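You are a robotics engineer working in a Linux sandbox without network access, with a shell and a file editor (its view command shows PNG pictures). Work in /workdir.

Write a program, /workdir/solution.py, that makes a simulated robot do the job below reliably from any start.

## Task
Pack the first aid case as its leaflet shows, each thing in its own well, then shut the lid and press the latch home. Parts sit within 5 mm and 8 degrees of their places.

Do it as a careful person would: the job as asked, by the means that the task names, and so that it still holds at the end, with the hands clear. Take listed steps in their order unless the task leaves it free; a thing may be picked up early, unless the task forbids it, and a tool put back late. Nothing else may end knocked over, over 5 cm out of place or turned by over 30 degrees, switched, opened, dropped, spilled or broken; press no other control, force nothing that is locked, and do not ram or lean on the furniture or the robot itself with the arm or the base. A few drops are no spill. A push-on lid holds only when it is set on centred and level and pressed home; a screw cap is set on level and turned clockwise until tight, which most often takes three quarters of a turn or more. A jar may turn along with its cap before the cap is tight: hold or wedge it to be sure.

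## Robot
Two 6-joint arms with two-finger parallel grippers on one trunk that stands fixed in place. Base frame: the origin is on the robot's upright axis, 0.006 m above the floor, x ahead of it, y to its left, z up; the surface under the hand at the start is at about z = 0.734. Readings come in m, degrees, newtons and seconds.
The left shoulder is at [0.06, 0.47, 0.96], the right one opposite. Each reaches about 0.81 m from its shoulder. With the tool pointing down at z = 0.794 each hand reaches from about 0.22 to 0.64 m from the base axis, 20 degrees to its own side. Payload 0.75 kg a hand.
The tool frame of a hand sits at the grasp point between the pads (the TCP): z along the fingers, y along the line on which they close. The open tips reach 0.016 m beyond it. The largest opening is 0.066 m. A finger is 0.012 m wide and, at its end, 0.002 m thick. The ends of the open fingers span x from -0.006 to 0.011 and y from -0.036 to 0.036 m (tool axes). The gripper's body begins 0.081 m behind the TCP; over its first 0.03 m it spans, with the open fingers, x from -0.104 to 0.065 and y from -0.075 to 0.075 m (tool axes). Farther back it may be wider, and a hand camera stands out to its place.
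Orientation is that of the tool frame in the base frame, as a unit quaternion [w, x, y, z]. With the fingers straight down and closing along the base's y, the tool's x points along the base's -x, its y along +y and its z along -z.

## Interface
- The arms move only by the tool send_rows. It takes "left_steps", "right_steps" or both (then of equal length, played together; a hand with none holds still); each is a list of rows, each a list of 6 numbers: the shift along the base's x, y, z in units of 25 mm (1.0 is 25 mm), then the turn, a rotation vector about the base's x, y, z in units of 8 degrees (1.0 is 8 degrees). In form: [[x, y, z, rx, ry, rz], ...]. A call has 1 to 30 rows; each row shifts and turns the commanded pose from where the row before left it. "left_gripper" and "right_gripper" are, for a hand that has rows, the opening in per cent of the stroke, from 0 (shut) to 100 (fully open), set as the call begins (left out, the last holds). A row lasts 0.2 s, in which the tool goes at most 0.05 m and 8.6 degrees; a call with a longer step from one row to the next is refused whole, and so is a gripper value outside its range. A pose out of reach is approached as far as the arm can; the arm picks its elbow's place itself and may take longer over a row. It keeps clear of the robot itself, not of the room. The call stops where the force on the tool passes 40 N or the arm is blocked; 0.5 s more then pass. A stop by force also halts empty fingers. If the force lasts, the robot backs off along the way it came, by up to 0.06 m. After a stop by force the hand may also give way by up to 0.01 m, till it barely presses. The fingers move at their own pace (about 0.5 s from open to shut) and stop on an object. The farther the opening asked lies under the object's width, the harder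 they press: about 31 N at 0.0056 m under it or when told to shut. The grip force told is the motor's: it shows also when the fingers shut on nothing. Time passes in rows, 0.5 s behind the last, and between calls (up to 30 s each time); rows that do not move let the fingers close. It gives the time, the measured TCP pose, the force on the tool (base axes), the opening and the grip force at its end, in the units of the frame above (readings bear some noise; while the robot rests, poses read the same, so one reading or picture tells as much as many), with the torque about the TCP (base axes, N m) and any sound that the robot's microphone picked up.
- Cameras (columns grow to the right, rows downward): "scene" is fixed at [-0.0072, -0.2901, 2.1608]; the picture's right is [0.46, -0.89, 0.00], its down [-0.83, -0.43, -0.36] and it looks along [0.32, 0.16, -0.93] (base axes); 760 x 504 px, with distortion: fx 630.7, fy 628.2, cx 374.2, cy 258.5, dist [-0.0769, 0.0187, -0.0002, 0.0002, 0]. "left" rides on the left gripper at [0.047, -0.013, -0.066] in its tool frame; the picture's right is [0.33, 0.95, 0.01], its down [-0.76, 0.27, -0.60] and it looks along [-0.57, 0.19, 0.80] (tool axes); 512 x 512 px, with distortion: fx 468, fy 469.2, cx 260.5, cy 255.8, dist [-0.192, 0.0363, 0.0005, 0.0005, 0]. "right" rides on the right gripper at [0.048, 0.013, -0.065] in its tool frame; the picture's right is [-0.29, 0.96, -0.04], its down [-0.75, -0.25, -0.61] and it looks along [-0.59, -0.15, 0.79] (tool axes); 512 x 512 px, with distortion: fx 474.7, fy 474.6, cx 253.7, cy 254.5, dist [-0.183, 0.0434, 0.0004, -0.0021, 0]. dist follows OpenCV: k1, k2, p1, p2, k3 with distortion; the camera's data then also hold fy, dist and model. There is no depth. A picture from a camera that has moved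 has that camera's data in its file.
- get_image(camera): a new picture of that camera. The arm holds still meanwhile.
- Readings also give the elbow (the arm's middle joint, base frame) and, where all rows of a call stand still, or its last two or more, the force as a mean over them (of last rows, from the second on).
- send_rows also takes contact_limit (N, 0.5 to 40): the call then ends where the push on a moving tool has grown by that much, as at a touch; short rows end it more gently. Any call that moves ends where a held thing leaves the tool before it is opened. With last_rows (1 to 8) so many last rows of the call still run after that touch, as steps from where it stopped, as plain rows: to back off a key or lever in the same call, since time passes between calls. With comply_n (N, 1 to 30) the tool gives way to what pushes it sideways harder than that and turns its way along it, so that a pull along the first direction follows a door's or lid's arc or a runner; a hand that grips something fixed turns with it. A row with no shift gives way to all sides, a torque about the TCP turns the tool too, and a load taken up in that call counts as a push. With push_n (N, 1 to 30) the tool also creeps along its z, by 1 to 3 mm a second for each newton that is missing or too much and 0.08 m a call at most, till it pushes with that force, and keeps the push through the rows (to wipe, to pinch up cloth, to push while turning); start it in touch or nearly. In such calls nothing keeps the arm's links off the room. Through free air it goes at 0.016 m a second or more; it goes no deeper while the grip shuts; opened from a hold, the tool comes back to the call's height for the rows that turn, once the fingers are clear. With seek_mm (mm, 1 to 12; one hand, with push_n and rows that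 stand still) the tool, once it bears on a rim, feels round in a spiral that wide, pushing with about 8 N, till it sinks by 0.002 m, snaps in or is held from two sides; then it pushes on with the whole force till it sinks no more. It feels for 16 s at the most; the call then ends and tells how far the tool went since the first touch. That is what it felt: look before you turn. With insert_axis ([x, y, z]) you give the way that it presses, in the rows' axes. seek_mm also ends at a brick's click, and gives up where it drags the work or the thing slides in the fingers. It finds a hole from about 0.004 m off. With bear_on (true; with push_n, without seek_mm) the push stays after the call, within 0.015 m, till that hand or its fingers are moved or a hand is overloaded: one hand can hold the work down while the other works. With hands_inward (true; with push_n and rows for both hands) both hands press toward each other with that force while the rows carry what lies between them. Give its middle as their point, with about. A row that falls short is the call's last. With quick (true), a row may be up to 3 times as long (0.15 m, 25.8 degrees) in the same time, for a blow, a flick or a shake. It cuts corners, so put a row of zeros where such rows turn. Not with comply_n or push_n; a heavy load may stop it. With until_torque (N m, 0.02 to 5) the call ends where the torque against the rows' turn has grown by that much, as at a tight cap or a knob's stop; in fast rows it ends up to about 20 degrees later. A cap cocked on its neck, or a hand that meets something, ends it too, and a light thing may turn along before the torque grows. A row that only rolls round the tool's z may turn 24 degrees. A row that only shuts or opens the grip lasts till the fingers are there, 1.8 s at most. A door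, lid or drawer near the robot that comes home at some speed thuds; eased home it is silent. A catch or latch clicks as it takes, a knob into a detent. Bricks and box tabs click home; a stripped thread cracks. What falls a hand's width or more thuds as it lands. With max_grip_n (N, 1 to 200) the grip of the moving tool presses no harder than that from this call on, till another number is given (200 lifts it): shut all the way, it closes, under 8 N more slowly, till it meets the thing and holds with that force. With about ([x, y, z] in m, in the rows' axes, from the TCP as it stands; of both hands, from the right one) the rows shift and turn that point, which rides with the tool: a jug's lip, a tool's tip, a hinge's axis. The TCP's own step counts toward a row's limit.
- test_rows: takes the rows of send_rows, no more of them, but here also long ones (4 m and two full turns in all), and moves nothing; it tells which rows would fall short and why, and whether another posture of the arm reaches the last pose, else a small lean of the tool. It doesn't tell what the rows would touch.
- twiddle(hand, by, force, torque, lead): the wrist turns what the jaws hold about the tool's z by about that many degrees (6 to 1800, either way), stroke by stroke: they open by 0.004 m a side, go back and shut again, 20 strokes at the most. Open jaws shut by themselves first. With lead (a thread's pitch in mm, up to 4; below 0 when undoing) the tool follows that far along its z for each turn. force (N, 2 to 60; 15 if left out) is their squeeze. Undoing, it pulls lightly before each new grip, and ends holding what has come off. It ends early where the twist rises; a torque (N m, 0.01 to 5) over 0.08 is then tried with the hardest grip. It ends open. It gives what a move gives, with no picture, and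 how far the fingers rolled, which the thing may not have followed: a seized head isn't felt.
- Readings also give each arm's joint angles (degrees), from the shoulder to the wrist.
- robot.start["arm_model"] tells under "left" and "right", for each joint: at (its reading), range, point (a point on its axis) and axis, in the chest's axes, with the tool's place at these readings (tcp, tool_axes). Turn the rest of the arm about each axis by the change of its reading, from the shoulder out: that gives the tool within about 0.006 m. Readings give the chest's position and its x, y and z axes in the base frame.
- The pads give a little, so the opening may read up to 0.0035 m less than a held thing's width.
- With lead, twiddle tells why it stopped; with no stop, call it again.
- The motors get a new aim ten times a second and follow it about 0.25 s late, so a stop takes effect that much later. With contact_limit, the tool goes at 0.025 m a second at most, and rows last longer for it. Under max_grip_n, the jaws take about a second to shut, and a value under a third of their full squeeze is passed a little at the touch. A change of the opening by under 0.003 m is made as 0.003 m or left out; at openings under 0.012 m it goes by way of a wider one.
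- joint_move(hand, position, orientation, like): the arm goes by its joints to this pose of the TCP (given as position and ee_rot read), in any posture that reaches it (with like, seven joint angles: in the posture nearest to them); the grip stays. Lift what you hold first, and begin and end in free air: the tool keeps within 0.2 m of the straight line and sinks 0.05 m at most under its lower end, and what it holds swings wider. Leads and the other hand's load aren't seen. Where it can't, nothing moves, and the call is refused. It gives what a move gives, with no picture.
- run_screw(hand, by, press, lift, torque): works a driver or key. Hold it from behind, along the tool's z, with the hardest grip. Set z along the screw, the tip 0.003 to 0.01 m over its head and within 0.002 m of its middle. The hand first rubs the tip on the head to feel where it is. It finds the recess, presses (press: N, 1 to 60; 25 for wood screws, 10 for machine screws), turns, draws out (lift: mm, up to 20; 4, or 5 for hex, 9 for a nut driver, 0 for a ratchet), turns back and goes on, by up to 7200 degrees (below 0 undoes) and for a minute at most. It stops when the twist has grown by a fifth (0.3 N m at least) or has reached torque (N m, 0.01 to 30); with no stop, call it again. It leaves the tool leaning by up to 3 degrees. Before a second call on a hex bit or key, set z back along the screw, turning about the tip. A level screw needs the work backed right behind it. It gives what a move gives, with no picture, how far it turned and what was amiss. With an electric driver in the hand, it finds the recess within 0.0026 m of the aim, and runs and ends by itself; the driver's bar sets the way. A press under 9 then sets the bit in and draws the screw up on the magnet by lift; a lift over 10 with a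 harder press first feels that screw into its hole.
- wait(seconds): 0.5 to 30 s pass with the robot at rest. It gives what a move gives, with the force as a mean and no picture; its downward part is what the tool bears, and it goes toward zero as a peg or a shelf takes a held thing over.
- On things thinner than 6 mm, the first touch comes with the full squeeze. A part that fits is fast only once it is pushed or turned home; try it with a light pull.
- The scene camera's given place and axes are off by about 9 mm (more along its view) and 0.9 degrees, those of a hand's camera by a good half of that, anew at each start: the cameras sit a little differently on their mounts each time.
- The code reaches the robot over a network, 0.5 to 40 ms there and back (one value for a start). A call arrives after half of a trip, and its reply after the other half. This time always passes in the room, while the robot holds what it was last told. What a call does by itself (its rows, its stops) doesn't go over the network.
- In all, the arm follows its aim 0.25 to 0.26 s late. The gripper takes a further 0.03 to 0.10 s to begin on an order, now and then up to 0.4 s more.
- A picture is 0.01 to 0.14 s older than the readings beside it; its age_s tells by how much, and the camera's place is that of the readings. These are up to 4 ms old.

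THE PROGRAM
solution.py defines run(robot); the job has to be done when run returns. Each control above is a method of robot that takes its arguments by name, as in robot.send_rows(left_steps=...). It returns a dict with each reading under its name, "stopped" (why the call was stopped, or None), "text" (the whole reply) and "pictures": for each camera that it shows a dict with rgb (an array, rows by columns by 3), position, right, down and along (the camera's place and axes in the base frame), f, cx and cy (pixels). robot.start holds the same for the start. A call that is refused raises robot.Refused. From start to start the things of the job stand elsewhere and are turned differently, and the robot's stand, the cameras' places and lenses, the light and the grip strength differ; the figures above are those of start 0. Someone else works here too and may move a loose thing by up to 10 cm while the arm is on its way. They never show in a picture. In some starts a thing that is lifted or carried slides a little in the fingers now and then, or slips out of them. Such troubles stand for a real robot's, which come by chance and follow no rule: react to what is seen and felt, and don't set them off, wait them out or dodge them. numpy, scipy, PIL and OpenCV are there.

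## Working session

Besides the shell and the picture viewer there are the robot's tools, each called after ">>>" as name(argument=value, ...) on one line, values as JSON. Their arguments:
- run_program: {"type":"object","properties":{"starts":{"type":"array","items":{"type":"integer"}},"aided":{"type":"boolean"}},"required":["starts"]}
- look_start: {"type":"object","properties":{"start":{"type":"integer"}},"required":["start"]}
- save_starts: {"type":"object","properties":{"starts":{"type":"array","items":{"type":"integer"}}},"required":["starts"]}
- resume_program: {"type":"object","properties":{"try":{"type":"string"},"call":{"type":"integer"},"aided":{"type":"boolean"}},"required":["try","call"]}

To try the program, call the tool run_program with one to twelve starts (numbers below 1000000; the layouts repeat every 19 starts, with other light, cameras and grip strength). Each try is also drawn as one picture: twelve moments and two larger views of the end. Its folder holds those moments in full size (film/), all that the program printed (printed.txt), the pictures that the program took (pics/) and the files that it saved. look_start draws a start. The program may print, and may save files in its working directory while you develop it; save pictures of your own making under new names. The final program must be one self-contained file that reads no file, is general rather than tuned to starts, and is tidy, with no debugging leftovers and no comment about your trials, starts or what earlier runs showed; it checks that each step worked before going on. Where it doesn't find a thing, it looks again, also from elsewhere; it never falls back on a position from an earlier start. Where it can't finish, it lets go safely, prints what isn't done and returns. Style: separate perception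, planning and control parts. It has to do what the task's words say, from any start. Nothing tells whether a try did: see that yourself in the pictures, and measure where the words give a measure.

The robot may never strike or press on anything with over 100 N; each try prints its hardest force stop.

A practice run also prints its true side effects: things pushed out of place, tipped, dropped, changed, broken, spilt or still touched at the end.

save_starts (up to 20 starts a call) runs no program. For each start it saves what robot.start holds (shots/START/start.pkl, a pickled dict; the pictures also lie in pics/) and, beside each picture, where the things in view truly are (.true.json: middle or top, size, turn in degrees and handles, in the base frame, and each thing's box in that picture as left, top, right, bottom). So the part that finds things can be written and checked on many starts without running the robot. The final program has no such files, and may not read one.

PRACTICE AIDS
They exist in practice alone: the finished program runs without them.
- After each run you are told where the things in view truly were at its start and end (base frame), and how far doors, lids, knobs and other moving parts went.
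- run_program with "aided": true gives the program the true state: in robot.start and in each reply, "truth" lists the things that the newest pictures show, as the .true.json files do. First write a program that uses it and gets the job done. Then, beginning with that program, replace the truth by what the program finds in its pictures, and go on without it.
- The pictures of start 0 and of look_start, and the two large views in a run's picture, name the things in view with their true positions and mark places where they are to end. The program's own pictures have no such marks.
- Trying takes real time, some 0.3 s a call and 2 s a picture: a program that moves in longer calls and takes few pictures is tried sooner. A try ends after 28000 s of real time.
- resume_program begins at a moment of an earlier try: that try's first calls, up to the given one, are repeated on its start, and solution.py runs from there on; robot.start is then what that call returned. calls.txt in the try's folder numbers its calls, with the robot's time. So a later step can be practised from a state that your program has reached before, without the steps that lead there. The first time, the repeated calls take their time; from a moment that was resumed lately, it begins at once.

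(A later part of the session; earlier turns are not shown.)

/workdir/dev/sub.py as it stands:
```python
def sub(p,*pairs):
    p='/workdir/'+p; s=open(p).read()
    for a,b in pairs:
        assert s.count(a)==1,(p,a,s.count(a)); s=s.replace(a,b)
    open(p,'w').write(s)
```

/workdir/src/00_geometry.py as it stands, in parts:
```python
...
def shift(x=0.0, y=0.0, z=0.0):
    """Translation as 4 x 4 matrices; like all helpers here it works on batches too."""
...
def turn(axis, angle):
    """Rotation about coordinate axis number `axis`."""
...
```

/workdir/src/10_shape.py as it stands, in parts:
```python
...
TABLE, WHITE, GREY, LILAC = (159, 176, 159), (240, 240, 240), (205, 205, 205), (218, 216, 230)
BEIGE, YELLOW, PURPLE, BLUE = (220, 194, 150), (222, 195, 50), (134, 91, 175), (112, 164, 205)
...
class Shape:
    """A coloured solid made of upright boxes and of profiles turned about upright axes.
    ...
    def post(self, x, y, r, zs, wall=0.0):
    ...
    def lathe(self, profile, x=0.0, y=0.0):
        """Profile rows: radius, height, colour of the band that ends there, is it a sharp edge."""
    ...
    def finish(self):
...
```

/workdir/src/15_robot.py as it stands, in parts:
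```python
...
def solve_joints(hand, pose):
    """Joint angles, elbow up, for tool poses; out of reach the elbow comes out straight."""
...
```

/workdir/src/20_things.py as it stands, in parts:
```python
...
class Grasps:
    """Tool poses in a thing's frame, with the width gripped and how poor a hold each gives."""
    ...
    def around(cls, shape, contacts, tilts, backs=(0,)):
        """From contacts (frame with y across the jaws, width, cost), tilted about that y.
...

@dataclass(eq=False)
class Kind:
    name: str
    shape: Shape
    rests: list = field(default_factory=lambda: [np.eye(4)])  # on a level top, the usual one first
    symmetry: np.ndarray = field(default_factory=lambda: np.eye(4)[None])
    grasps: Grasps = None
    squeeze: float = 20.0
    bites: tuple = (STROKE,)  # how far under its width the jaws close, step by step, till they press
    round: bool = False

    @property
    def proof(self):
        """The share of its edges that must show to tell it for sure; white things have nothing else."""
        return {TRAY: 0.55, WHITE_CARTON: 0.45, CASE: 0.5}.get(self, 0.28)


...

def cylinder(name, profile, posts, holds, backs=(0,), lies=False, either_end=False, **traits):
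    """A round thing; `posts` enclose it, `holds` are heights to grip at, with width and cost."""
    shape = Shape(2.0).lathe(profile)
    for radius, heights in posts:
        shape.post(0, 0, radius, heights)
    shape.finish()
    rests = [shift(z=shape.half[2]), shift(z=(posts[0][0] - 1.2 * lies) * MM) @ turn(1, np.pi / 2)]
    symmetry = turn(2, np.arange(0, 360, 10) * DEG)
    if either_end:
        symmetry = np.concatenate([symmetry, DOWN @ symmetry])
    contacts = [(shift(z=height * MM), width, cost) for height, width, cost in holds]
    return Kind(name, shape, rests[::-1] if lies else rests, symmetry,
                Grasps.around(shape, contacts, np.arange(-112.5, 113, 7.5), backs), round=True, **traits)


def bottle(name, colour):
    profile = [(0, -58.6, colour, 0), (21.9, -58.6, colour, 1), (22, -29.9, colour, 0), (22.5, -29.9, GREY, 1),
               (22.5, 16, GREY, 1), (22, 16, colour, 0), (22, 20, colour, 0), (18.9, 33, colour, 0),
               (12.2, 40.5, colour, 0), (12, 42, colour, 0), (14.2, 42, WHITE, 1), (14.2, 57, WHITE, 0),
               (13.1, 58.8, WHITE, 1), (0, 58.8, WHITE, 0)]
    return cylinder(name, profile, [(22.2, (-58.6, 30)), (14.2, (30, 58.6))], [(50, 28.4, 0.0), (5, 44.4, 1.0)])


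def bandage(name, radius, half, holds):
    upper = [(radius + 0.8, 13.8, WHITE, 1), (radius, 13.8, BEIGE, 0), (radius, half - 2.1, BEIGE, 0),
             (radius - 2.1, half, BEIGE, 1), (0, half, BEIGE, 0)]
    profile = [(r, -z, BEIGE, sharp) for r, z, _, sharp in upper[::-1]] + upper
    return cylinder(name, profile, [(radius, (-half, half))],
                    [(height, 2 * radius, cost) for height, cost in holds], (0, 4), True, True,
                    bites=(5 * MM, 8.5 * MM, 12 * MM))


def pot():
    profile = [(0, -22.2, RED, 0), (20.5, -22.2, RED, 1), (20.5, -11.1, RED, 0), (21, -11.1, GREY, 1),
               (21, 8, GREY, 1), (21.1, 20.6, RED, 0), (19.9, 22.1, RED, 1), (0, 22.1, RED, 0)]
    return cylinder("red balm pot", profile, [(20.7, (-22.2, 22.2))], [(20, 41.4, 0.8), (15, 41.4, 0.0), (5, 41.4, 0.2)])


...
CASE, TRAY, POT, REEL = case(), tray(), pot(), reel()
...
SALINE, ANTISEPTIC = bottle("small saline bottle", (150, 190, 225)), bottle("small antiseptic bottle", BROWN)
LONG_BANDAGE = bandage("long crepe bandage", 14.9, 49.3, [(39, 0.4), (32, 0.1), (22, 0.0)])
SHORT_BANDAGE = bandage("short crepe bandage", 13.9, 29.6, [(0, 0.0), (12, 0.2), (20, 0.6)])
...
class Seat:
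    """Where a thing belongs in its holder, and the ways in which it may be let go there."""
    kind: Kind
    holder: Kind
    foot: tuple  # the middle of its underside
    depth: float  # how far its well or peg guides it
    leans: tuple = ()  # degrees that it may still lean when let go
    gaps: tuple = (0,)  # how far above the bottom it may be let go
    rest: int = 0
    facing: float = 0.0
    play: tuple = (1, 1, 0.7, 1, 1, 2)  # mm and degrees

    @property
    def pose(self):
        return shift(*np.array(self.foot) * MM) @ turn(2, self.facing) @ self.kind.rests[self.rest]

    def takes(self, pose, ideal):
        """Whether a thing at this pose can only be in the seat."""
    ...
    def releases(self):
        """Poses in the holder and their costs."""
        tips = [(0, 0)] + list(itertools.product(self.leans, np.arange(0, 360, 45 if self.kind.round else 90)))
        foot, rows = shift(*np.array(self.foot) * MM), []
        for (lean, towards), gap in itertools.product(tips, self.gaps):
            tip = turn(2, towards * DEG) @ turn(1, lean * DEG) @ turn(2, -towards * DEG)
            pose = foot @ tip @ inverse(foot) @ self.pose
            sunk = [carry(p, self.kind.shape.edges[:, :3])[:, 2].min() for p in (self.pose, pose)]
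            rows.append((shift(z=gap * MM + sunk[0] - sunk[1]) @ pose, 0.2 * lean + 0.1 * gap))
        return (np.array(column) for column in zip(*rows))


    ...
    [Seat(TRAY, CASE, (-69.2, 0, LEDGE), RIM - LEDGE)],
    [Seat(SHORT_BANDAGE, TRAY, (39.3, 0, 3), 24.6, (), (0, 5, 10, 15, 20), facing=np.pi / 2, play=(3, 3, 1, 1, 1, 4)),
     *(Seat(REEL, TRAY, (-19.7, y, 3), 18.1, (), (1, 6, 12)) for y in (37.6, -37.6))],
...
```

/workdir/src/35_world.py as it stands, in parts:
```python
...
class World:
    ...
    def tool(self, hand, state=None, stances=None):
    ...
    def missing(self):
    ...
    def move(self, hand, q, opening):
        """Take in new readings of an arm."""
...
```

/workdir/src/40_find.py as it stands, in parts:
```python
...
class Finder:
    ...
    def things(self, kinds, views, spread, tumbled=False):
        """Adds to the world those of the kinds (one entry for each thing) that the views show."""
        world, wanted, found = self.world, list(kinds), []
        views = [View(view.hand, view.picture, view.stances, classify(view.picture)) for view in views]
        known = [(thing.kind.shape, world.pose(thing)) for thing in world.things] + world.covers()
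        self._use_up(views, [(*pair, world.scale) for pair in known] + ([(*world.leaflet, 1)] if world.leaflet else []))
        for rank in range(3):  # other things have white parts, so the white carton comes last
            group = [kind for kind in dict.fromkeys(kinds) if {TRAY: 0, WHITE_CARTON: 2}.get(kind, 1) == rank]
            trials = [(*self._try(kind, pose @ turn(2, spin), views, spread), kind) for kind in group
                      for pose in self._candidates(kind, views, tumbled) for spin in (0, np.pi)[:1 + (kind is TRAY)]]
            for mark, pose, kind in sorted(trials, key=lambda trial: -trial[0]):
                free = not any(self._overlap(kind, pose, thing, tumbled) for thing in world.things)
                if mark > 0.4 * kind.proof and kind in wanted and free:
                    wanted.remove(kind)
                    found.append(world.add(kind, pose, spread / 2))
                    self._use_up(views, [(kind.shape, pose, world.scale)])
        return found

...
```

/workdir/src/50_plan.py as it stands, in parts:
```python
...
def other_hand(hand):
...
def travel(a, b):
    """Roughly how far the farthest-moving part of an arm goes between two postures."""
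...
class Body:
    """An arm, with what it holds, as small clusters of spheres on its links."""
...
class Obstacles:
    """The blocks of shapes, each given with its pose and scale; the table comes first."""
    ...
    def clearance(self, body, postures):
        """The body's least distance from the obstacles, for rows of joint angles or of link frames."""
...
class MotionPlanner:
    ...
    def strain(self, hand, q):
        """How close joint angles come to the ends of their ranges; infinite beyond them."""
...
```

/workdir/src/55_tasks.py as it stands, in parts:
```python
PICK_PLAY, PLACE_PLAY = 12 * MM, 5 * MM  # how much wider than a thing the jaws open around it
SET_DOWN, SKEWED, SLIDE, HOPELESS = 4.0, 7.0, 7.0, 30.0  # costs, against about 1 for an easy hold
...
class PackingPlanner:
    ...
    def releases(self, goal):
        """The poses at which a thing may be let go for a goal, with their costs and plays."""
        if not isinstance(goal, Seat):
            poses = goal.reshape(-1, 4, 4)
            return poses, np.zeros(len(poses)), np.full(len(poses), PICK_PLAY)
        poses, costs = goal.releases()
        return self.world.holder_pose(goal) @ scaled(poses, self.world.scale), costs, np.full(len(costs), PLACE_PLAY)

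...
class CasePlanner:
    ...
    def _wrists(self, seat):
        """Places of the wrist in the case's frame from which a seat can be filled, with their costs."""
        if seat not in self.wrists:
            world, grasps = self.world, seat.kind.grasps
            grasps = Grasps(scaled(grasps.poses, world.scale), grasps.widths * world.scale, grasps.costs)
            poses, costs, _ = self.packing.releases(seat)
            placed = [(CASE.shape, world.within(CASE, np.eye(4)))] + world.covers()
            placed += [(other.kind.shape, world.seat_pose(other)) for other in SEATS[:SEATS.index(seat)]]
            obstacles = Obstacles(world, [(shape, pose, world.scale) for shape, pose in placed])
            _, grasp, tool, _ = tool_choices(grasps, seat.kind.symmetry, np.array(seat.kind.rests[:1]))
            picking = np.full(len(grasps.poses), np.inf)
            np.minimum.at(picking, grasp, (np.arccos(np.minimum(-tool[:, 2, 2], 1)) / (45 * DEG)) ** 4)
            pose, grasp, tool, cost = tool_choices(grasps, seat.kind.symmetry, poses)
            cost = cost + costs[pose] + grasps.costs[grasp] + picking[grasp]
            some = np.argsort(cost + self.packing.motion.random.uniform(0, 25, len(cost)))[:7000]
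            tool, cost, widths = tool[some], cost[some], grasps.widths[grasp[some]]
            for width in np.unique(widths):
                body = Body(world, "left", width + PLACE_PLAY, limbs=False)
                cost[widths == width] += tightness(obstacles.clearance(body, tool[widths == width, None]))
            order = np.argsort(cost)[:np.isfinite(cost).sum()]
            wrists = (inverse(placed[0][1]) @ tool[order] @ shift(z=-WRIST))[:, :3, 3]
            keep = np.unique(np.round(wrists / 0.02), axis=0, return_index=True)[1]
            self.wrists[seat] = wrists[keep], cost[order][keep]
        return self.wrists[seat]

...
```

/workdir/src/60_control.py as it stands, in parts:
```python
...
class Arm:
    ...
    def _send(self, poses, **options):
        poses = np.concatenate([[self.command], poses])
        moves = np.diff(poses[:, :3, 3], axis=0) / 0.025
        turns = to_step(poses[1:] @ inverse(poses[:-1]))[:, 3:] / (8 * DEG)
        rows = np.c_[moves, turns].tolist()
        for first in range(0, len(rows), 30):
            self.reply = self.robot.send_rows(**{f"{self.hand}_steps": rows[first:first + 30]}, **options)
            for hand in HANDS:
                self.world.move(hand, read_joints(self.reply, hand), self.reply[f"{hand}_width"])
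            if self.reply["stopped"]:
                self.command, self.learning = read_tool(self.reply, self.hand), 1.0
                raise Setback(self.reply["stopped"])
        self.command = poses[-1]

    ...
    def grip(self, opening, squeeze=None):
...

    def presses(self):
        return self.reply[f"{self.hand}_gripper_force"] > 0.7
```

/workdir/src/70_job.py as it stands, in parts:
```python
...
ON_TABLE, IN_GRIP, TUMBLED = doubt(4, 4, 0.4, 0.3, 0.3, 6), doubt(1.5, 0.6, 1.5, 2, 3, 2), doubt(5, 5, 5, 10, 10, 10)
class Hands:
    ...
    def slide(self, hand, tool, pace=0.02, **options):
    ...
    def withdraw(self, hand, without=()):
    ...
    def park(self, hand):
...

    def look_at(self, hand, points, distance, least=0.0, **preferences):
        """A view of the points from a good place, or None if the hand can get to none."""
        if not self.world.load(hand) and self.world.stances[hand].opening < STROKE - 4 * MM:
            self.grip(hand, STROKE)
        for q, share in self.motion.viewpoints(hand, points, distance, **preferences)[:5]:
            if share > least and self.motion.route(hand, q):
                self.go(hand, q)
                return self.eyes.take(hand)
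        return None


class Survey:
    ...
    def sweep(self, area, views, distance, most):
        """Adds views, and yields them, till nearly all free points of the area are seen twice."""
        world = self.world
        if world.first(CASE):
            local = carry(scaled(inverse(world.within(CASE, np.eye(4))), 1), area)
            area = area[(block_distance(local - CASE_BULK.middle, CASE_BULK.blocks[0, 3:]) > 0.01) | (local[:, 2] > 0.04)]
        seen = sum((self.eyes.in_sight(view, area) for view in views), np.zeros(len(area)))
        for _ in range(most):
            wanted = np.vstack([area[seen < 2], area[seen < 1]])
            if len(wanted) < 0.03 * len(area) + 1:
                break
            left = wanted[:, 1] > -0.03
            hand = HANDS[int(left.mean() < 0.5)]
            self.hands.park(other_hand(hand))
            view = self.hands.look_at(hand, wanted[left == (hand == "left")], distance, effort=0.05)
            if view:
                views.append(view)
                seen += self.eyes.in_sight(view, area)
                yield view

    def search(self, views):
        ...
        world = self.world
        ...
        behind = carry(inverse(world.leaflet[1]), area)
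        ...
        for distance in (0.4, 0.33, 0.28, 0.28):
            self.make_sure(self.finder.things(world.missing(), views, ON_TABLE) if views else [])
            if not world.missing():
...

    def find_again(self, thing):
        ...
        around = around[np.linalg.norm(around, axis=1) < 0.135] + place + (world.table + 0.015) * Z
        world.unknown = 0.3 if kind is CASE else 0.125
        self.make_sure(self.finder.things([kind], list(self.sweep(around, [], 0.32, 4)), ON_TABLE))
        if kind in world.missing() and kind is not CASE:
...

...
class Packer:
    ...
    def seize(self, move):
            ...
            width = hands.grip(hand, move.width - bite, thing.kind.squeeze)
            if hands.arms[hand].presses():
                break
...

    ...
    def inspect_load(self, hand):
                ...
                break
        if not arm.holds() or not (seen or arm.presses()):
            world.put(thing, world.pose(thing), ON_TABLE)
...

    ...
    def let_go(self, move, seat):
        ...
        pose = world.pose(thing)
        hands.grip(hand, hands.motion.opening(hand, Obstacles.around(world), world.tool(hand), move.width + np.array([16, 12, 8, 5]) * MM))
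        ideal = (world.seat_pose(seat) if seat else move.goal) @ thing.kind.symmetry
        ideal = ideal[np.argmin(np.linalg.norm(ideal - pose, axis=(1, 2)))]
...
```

```bash
cd /workdir; python3 - <<'E'
exec(open('dev/sub.py').read())
s=open('src/20_things.py').read()
a=s.index('def cylinder('); b=s.index('def bottle(')
s=s[:a]+'''def cylinder(name, profile, posts, holds, backs=(0,), lies=False, either_end=False, facets=10, **traits):
    """A round thing; `posts` enclose it, `holds` are heights to grip at, with width and cost.

    It may be put down rolled by a multiple of `facets` degrees.
    """
    shape = Shape(2.0).lathe(profile)
    for radius, heights in posts:
        shape.post(0, 0, radius, heights)
    shape.finish()
    rests = [shift(z=shape.half[2]), shift(z=(posts[0][0] - 1.2 * lies) * MM) @ turn(1, np.pi / 2)]
    symmetry = turn(2, np.arange(0, 360, facets) * DEG)
    if either_end:
        symmetry = np.concatenate([symmetry, DOWN @ symmetry])
    contacts = [(shift(z=height * MM) @ turn(2, roll * DEG), width, cost)
                for height, width, cost in holds for roll in range(0, facets, 10)]
    return Kind(name, shape, rests[::-1] if lies else rests, symmetry,
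                Grasps.around(shape, contacts, np.arange(-112.5, 113, 7.5), backs), round=True, **traits)


'''+s[b:]
a=s.index('def bandage('); b=s.index('def pot(')
s=s[:a]+'''def bandage(name, radius, half, holds, backs, **traits):
    """A bandage keeps a dent, so the jaws close only a little way into it."""
    upper = [(radius + 0.8, 13.8, WHITE, 1), (radius, 13.8, BEIGE, 0), (radius, half - 2.1, BEIGE, 0),
             (radius - 2.1, half, BEIGE, 1), (0, half, BEIGE, 0)]
    profile = [(r, -z, BEIGE, sharp) for r, z, _, sharp in upper[::-1]] + upper
    return cylinder(name, profile, [(radius, (-half, half))], [(height, 2 * radius, cost) for height, cost in holds],
                    backs, lies=True, either_end=True, **traits)


'''+s[b:]
a=s.index('LONG_BANDAGE = '); b=s.index('\n\n\n@dataclass(eq=False)\nclass Seat')
s=s[:a]+'''LONG_BANDAGE = bandage("long crepe bandage", 14.9, 49.3, [(39, 0.4), (32, 0.1), (22, 0.0)], (0, 4),
                       bites=(4.5 * MM, 8 * MM), release=2 * MM)
SHORT_BANDAGE = bandage("short crepe bandage", 13.9, 29.6, [(0, 0.0)], (3, 6), facets=180,
                        bites=(6.5 * MM, 10 * MM), release=-2 * MM)'''+s[b:]
open('src/20_things.py','w').write(s)
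sub('src/20_things.py',("""    round: bool = False
""","""    release: float = 5 * MM  # how far over its width they must open to let it go
    round: bool = False
"""),("(0, 5, 10, 15, 20), facing=np.pi / 2,","(9, 12, 15, 19), fall=0.45, facing=np.pi / 2,\n         "),("""    rest: int = 0
""","""    fall: float = 0.1  # the cost of each mm of that
    rest: int = 0
"""),("0.2 * lean + 0.1 * gap","0.2 * lean + self.fall * (gap - self.gaps[0])"))
sub('src/55_tasks.py',("PICK_PLAY, PLACE_PLAY = 12 * MM, 5 * MM","PICK_PLAY = 12 * MM"),("np.full(len(costs), PLACE_PLAY)","np.full(len(costs), goal.kind.release)"),("width + PLACE_PLAY","width + seat.kind.release"))
sub('src/60_control.py',("""    def presses(self):
        return self.reply[f"{self.hand}_gripper_force"] > 0.7
""","""    def presses(self, force):
        return self.reply[f"{self.hand}_gripper_force"] > force
"""))
sub('src/70_job.py',("hands.arms[hand].presses():","hands.arms[hand].presses(0.25):"),("arm.presses())","arm.presses(0.7))"),
("""        hands.grip(hand, hands.motion.opening(hand, Obstacles.around(world), world.tool(hand), move.width + np.array([16, 12, 8, 5]) * MM))
""","""        obstacles, openings = Obstacles.around(world), move.width + thing.kind.release + np.array([11, 7, 3, 0]) * MM
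        opening = hands.grip(hand, hands.motion.opening(hand, obstacles, world.tool(hand), openings))
"""),("""        hands.park(other_hand(hand))
        hands.withdraw(hand, [thing])
""","""        if opening < move.width + 3 * MM:
            hands.slide(hand, shift(z=0.01) @ world.tool(hand), 0.006, learning=0.0)
            hands.grip(hand, hands.motion.opening(hand, obstacles, world.tool(hand), openings + 4 * MM))
        hands.park(other_hand(hand))
        hands.withdraw(hand, [thing])
"""),("""        world.unknown = 0.3 if kind is CASE else 0.125
""","""        for hand in HANDS:
            self.hands.rise(hand)
        world.unknown = 0.3 if kind is CASE else 0.125
"""),('''    def look_at(self''','''    def rise(self, hand):
        """Go straight up as far as there is room, to pass over whatever may stand near, and park."""
        world = self.world
        tools = shift(z=np.arange(0, world.table + 0.16 - world.tool(hand)[2, 3], 0.01)) @ world.tool(hand)
        q = solve_joints(hand, tools)
        gap = Obstacles.around(world, arm=other_hand(hand)).clearance(Body.now(world, hand), q)
        clear = (gap >= np.minimum(gap[:1], 0.01)) & np.isfinite(self.motion.strain(hand, q)) & (travel(q, q[:1]) < 0.35)
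        if clear[:3].sum() == 3:
            self.slide(hand, tools[np.logical_and.accumulate(clear)][-1])
        self.park(hand)

    def look_at(self'''),("self.finder.things(world.missing(), views, ON_TABLE) if views else [])","self.finder.things(world.missing(), views, ON_TABLE))"))
sub('src/40_find.py',("""        world, wanted, found = self.world, list(kinds), []
""","""        world, wanted, found = self.world, list(kinds), []
        if not views:
            return found
"""))
E
sed -n 1,161p src/10_shape.py | grep -E "^class|    def |\"\"\"" ; cat dev/mock.py dev/t_mock.py dev/t_plan.py
```

```text
class Shape:
    """A coloured solid made of upright boxes and of profiles turned about upright axes.
    """
    def __init__(self, spacing=3.0):
    def block(self, xs, ys, zs, wall=0.0, radius=0.0):
    def post(self, x, y, r, zs, wall=0.0):
    def line(self, a, b):
    def outline(self, xs, ys, z, cut=0.0):
    def circle(self, x, y, r, z):
    def faces(self, xs, ys, zs, colour):
    def frame(self, xs, ys, zs):
    def box(self, xs, ys, zs, colour):
    def walls(self, xs, ys, zs, wall, colour):
    def tub(self, x, y, height, floor, colour):
        """An open box with thin walls; its corners are rounded, so only its rim gives edges."""
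    def lathe(self, profile, x=0.0, y=0.0):
        """Profile rows: radius, height, colour of the band that ends there, is it a sharp edge."""
    def finish(self):
    def edges_from(self, eye):
        """The sharp edges and the outlines of the round parts, as seen from `eye`."""
    def cast(self, eye, rays):
        """First hit of each ray: its parameter (inf for a miss), the normal and the colour."""
    def _cast_boxes(self, eye, rays):
    def _cast_bands(self, eye, rays):
class FakeRobot:
    """ideal arms: the commanded pose minus the servo model"""
    def __init__(s,job): s.job=job; s.n=0; s.cmd={h:job.hands.arms[h].command for h in HANDS}; s.q={h:job.world.stances[h].q for h in HANDS}; s.w={h:job.world.stances[h].opening for h in HANDS}; s.width=0; s.rows=0
    def note(s,*a): pass
    def send_rows(s,**k):
        s.n+=1; o=dict(stopped=None)
        for h in HANDS:
            for r in k.get(h+'_steps',[]):
                r=np.array(r); s.rows+=1; assert np.linalg.norm(r[:3])<=2 and np.linalg.norm(r[3:])<=8.6/8
                c=s.cmd[h]; s.cmd[h]=shift(*c[:3,3]+r[:3]*.025)@to_pose(np.r_[0,0,0,r[3:]*8*DEG])@scaled(c,0)
                qc=solve_joints(h,s.cmd[h]); q=qc
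                for _ in range(4): q=qc+SAG*weight_torques(h,q)-FRICTION*s.job.hands.arms[h].lead
                s.q[h]=q
            if h+'_gripper' in k: s.w[h]=k[h+'_gripper']/100*STROKE or s.width
            T=tool_pose(h,s.q[h]); o.update({h+'_position':T[:3,3],h+'_ee_rot':np.roll(Rotation.from_matrix(T[:3,:3]).as_quat(),1),h+'_width':s.w[h],h+'_force':[0,0,0],h+'_gripper_force':0})
        return o
def mock(job,logname='/workdir/tmp/mock.txt'):
    global checkpoint
    r=G.r=FakeRobot(job); G.job=job; G.log=open(logname,'w'); checkpoint=lambda:None
    for a in job.hands.arms.values(): a.robot=r
    if not hasattr(G,'mocked'):
        G.mocked=1; install()
        def take(s,h): G.pic+=1; return View(h,s.world.lenses[h],s.world.stances)
        Eyes.take=take; Eyes.suppose=lambda s,V,t,p,sp:(.7,p); Eyes.confirm=Eyes.certain=lambda s,v,t,*a:True
        @hook(Packer,'seize')
        def _(old,s,m): G.r.width=m.width; return old(s,m)
    return r
def first_ck(d): return min(int(f[:-4]) for f in os.listdir(f'/workdir/runs/{d}/ck'))
def surveyed(d):
    job=load_job(d,first_ck(d)); w=job.world; w.unknown=0; s=int(d.split('start')[1])
    for k in w.missing():
        for t in truths(s):
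            if t['name']==k.name and all(np.linalg.norm(w.pose(o)[:2,3]-t['centre'][:2])>.03 for o in w.all(k)): p=item_pose(t,s); p[2,3]=w.table+k.rests[0][2,3]*w.scale; w.add(k,p,ON_TABLE); break
    refresh(job); return job
exec(open('/workdir/dev/lib.py').read()); exec(open('/workdir/dev/mock.py').read())
for d in sys.argv[1:]:
    d=d.split('/')[-1]; job=surveyed(d); w=job.world; r=mock(job,f'/workdir/tmp/mock_{d}.txt'); t0=time.time(); G.pic=0
    try:
        for m in cached_case_moves(job,d): job.packer.carry_out(m)
        while not all(w.filled(s) for s in SEATS):
            for m in job.next_moves(): job.packer.carry_out(m)
    except Setback as e: print(d,short(m.thing.kind),e,[f.name for f in traceback.extract_tb(e.__traceback__) if 'src' in f.filename]); open(f'/workdir/tmp/stuck_{d}.pkl','wb').write(dumps((job.world,m)))
    print(d,'calls',r.n,'rows',r.rows,'pics',G.pic,'cpu',round(time.time()-t0),flush=True)
exec(open('/workdir/dev/lib.py').read())
def first_ck(d): return min(int(f[:-4]) for f in os.listdir(f'/workdir/runs/{d}/ck'))
@hook(CasePlanner,'_rehearse')
def _(old,s,*a):
    global out
    r=old(s,*a); out+=f'{r[0]:.0f},'; return r
for d in sys.argv[1:]:
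    d=d.split('/')[-1]; job=load_job(d,first_ck(d)); w=job.world; w.unknown=0; P=job.planner; C=CasePlanner(w,P); s=int(d.split('start')[1]); out=d+' '
    for k in w.missing():
        for t in truths(s):
            if t['name']==k.name and all(np.linalg.norm(w.pose(o)[:2,3]-t['centre'][:2])>.03 for o in w.all(k)): p=item_pose(t,s); p[2,3]=w.table+k.rests[0][2,3]*w.scale; w.add(k,p,ON_TABLE); break
    def do(m):
        global out
        seat=m.goal if isinstance(m.goal,Seat) else None; tilt=np.arccos(-(w.pose(m.thing)@m.grip)[2,2])/DEG; p0=w.pose(m.thing)
        if seat: w.put(m.thing,w.seat_pose(seat),ON_TABLE,w.first(seat.holder)); m.thing.seat=seat
        else: w.put(m.thing,m.goal,ON_TABLE)
        out+=f'{short(m.thing.kind)}{"" if seat else "*"}:{m.hand[0]}{m.cost:.0f} '
        if m.thing.kind is CASE: out+=f'({mm((m.goal-p0)[:2,3])} {dg([to_step(m.goal@inverse(p0))[5]])}) '
    t0=time.time()
    for m in C.moves(): do(m)
    out+=f'[{time.time()-t0:.0f}s] '
    for _ in range(22):
        if all(w.filled(x) for x in SEATS): break
        m=P.packing_move()
        if not m: open(f'/workdir/tmp/stuck_{s}.pkl','wb').write(dumps(job))
        if not m: out+='F!'; m=P.freeing_move()
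        if not m:
            out+='C!'; ms=C.moves(P.pairs()); m=ms and ms.pop()
            for x in ms: do(x)
        if not m: out+='STUCK'; break
        do(m)
    print(out,f'[{time.time()-t0:.0f}s]',flush=True)
```

```bash
cd /workdir && ls && wc -l src/*.py dev/*.py
```

```text
dev
pics
runs
shots
solution.py
src
start0
tmp
tools_survey.py
    85 src/00_geometry.py
   174 src/10_shape.py
    89 src/15_robot.py
   234 src/20_things.py
   208 src/30_edges.py
   261 src/35_world.py
   344 src/40_find.py
   228 src/50_plan.py
   400 src/55_tasks.py
   108 src/60_control.py
   412 src/70_job.py
    39 src/90_run.py
    17 dev/armfit.py
    46 dev/ba.py
    31 dev/base0.py
    37 dev/data.py
    33 dev/exp_common.py
   109 dev/harness.py
    51 dev/kin0.py
     8 dev/lib.py
    34 dev/mock.py
    60 dev/rec.py
    27 dev/show.py
     5 dev/sub.py
    23 dev/t_find.py
     9 dev/t_mock.py
    32 dev/t_plan.py
    26 dev/t_servo.py
     7 dev/t_state.py
  3137 total
```

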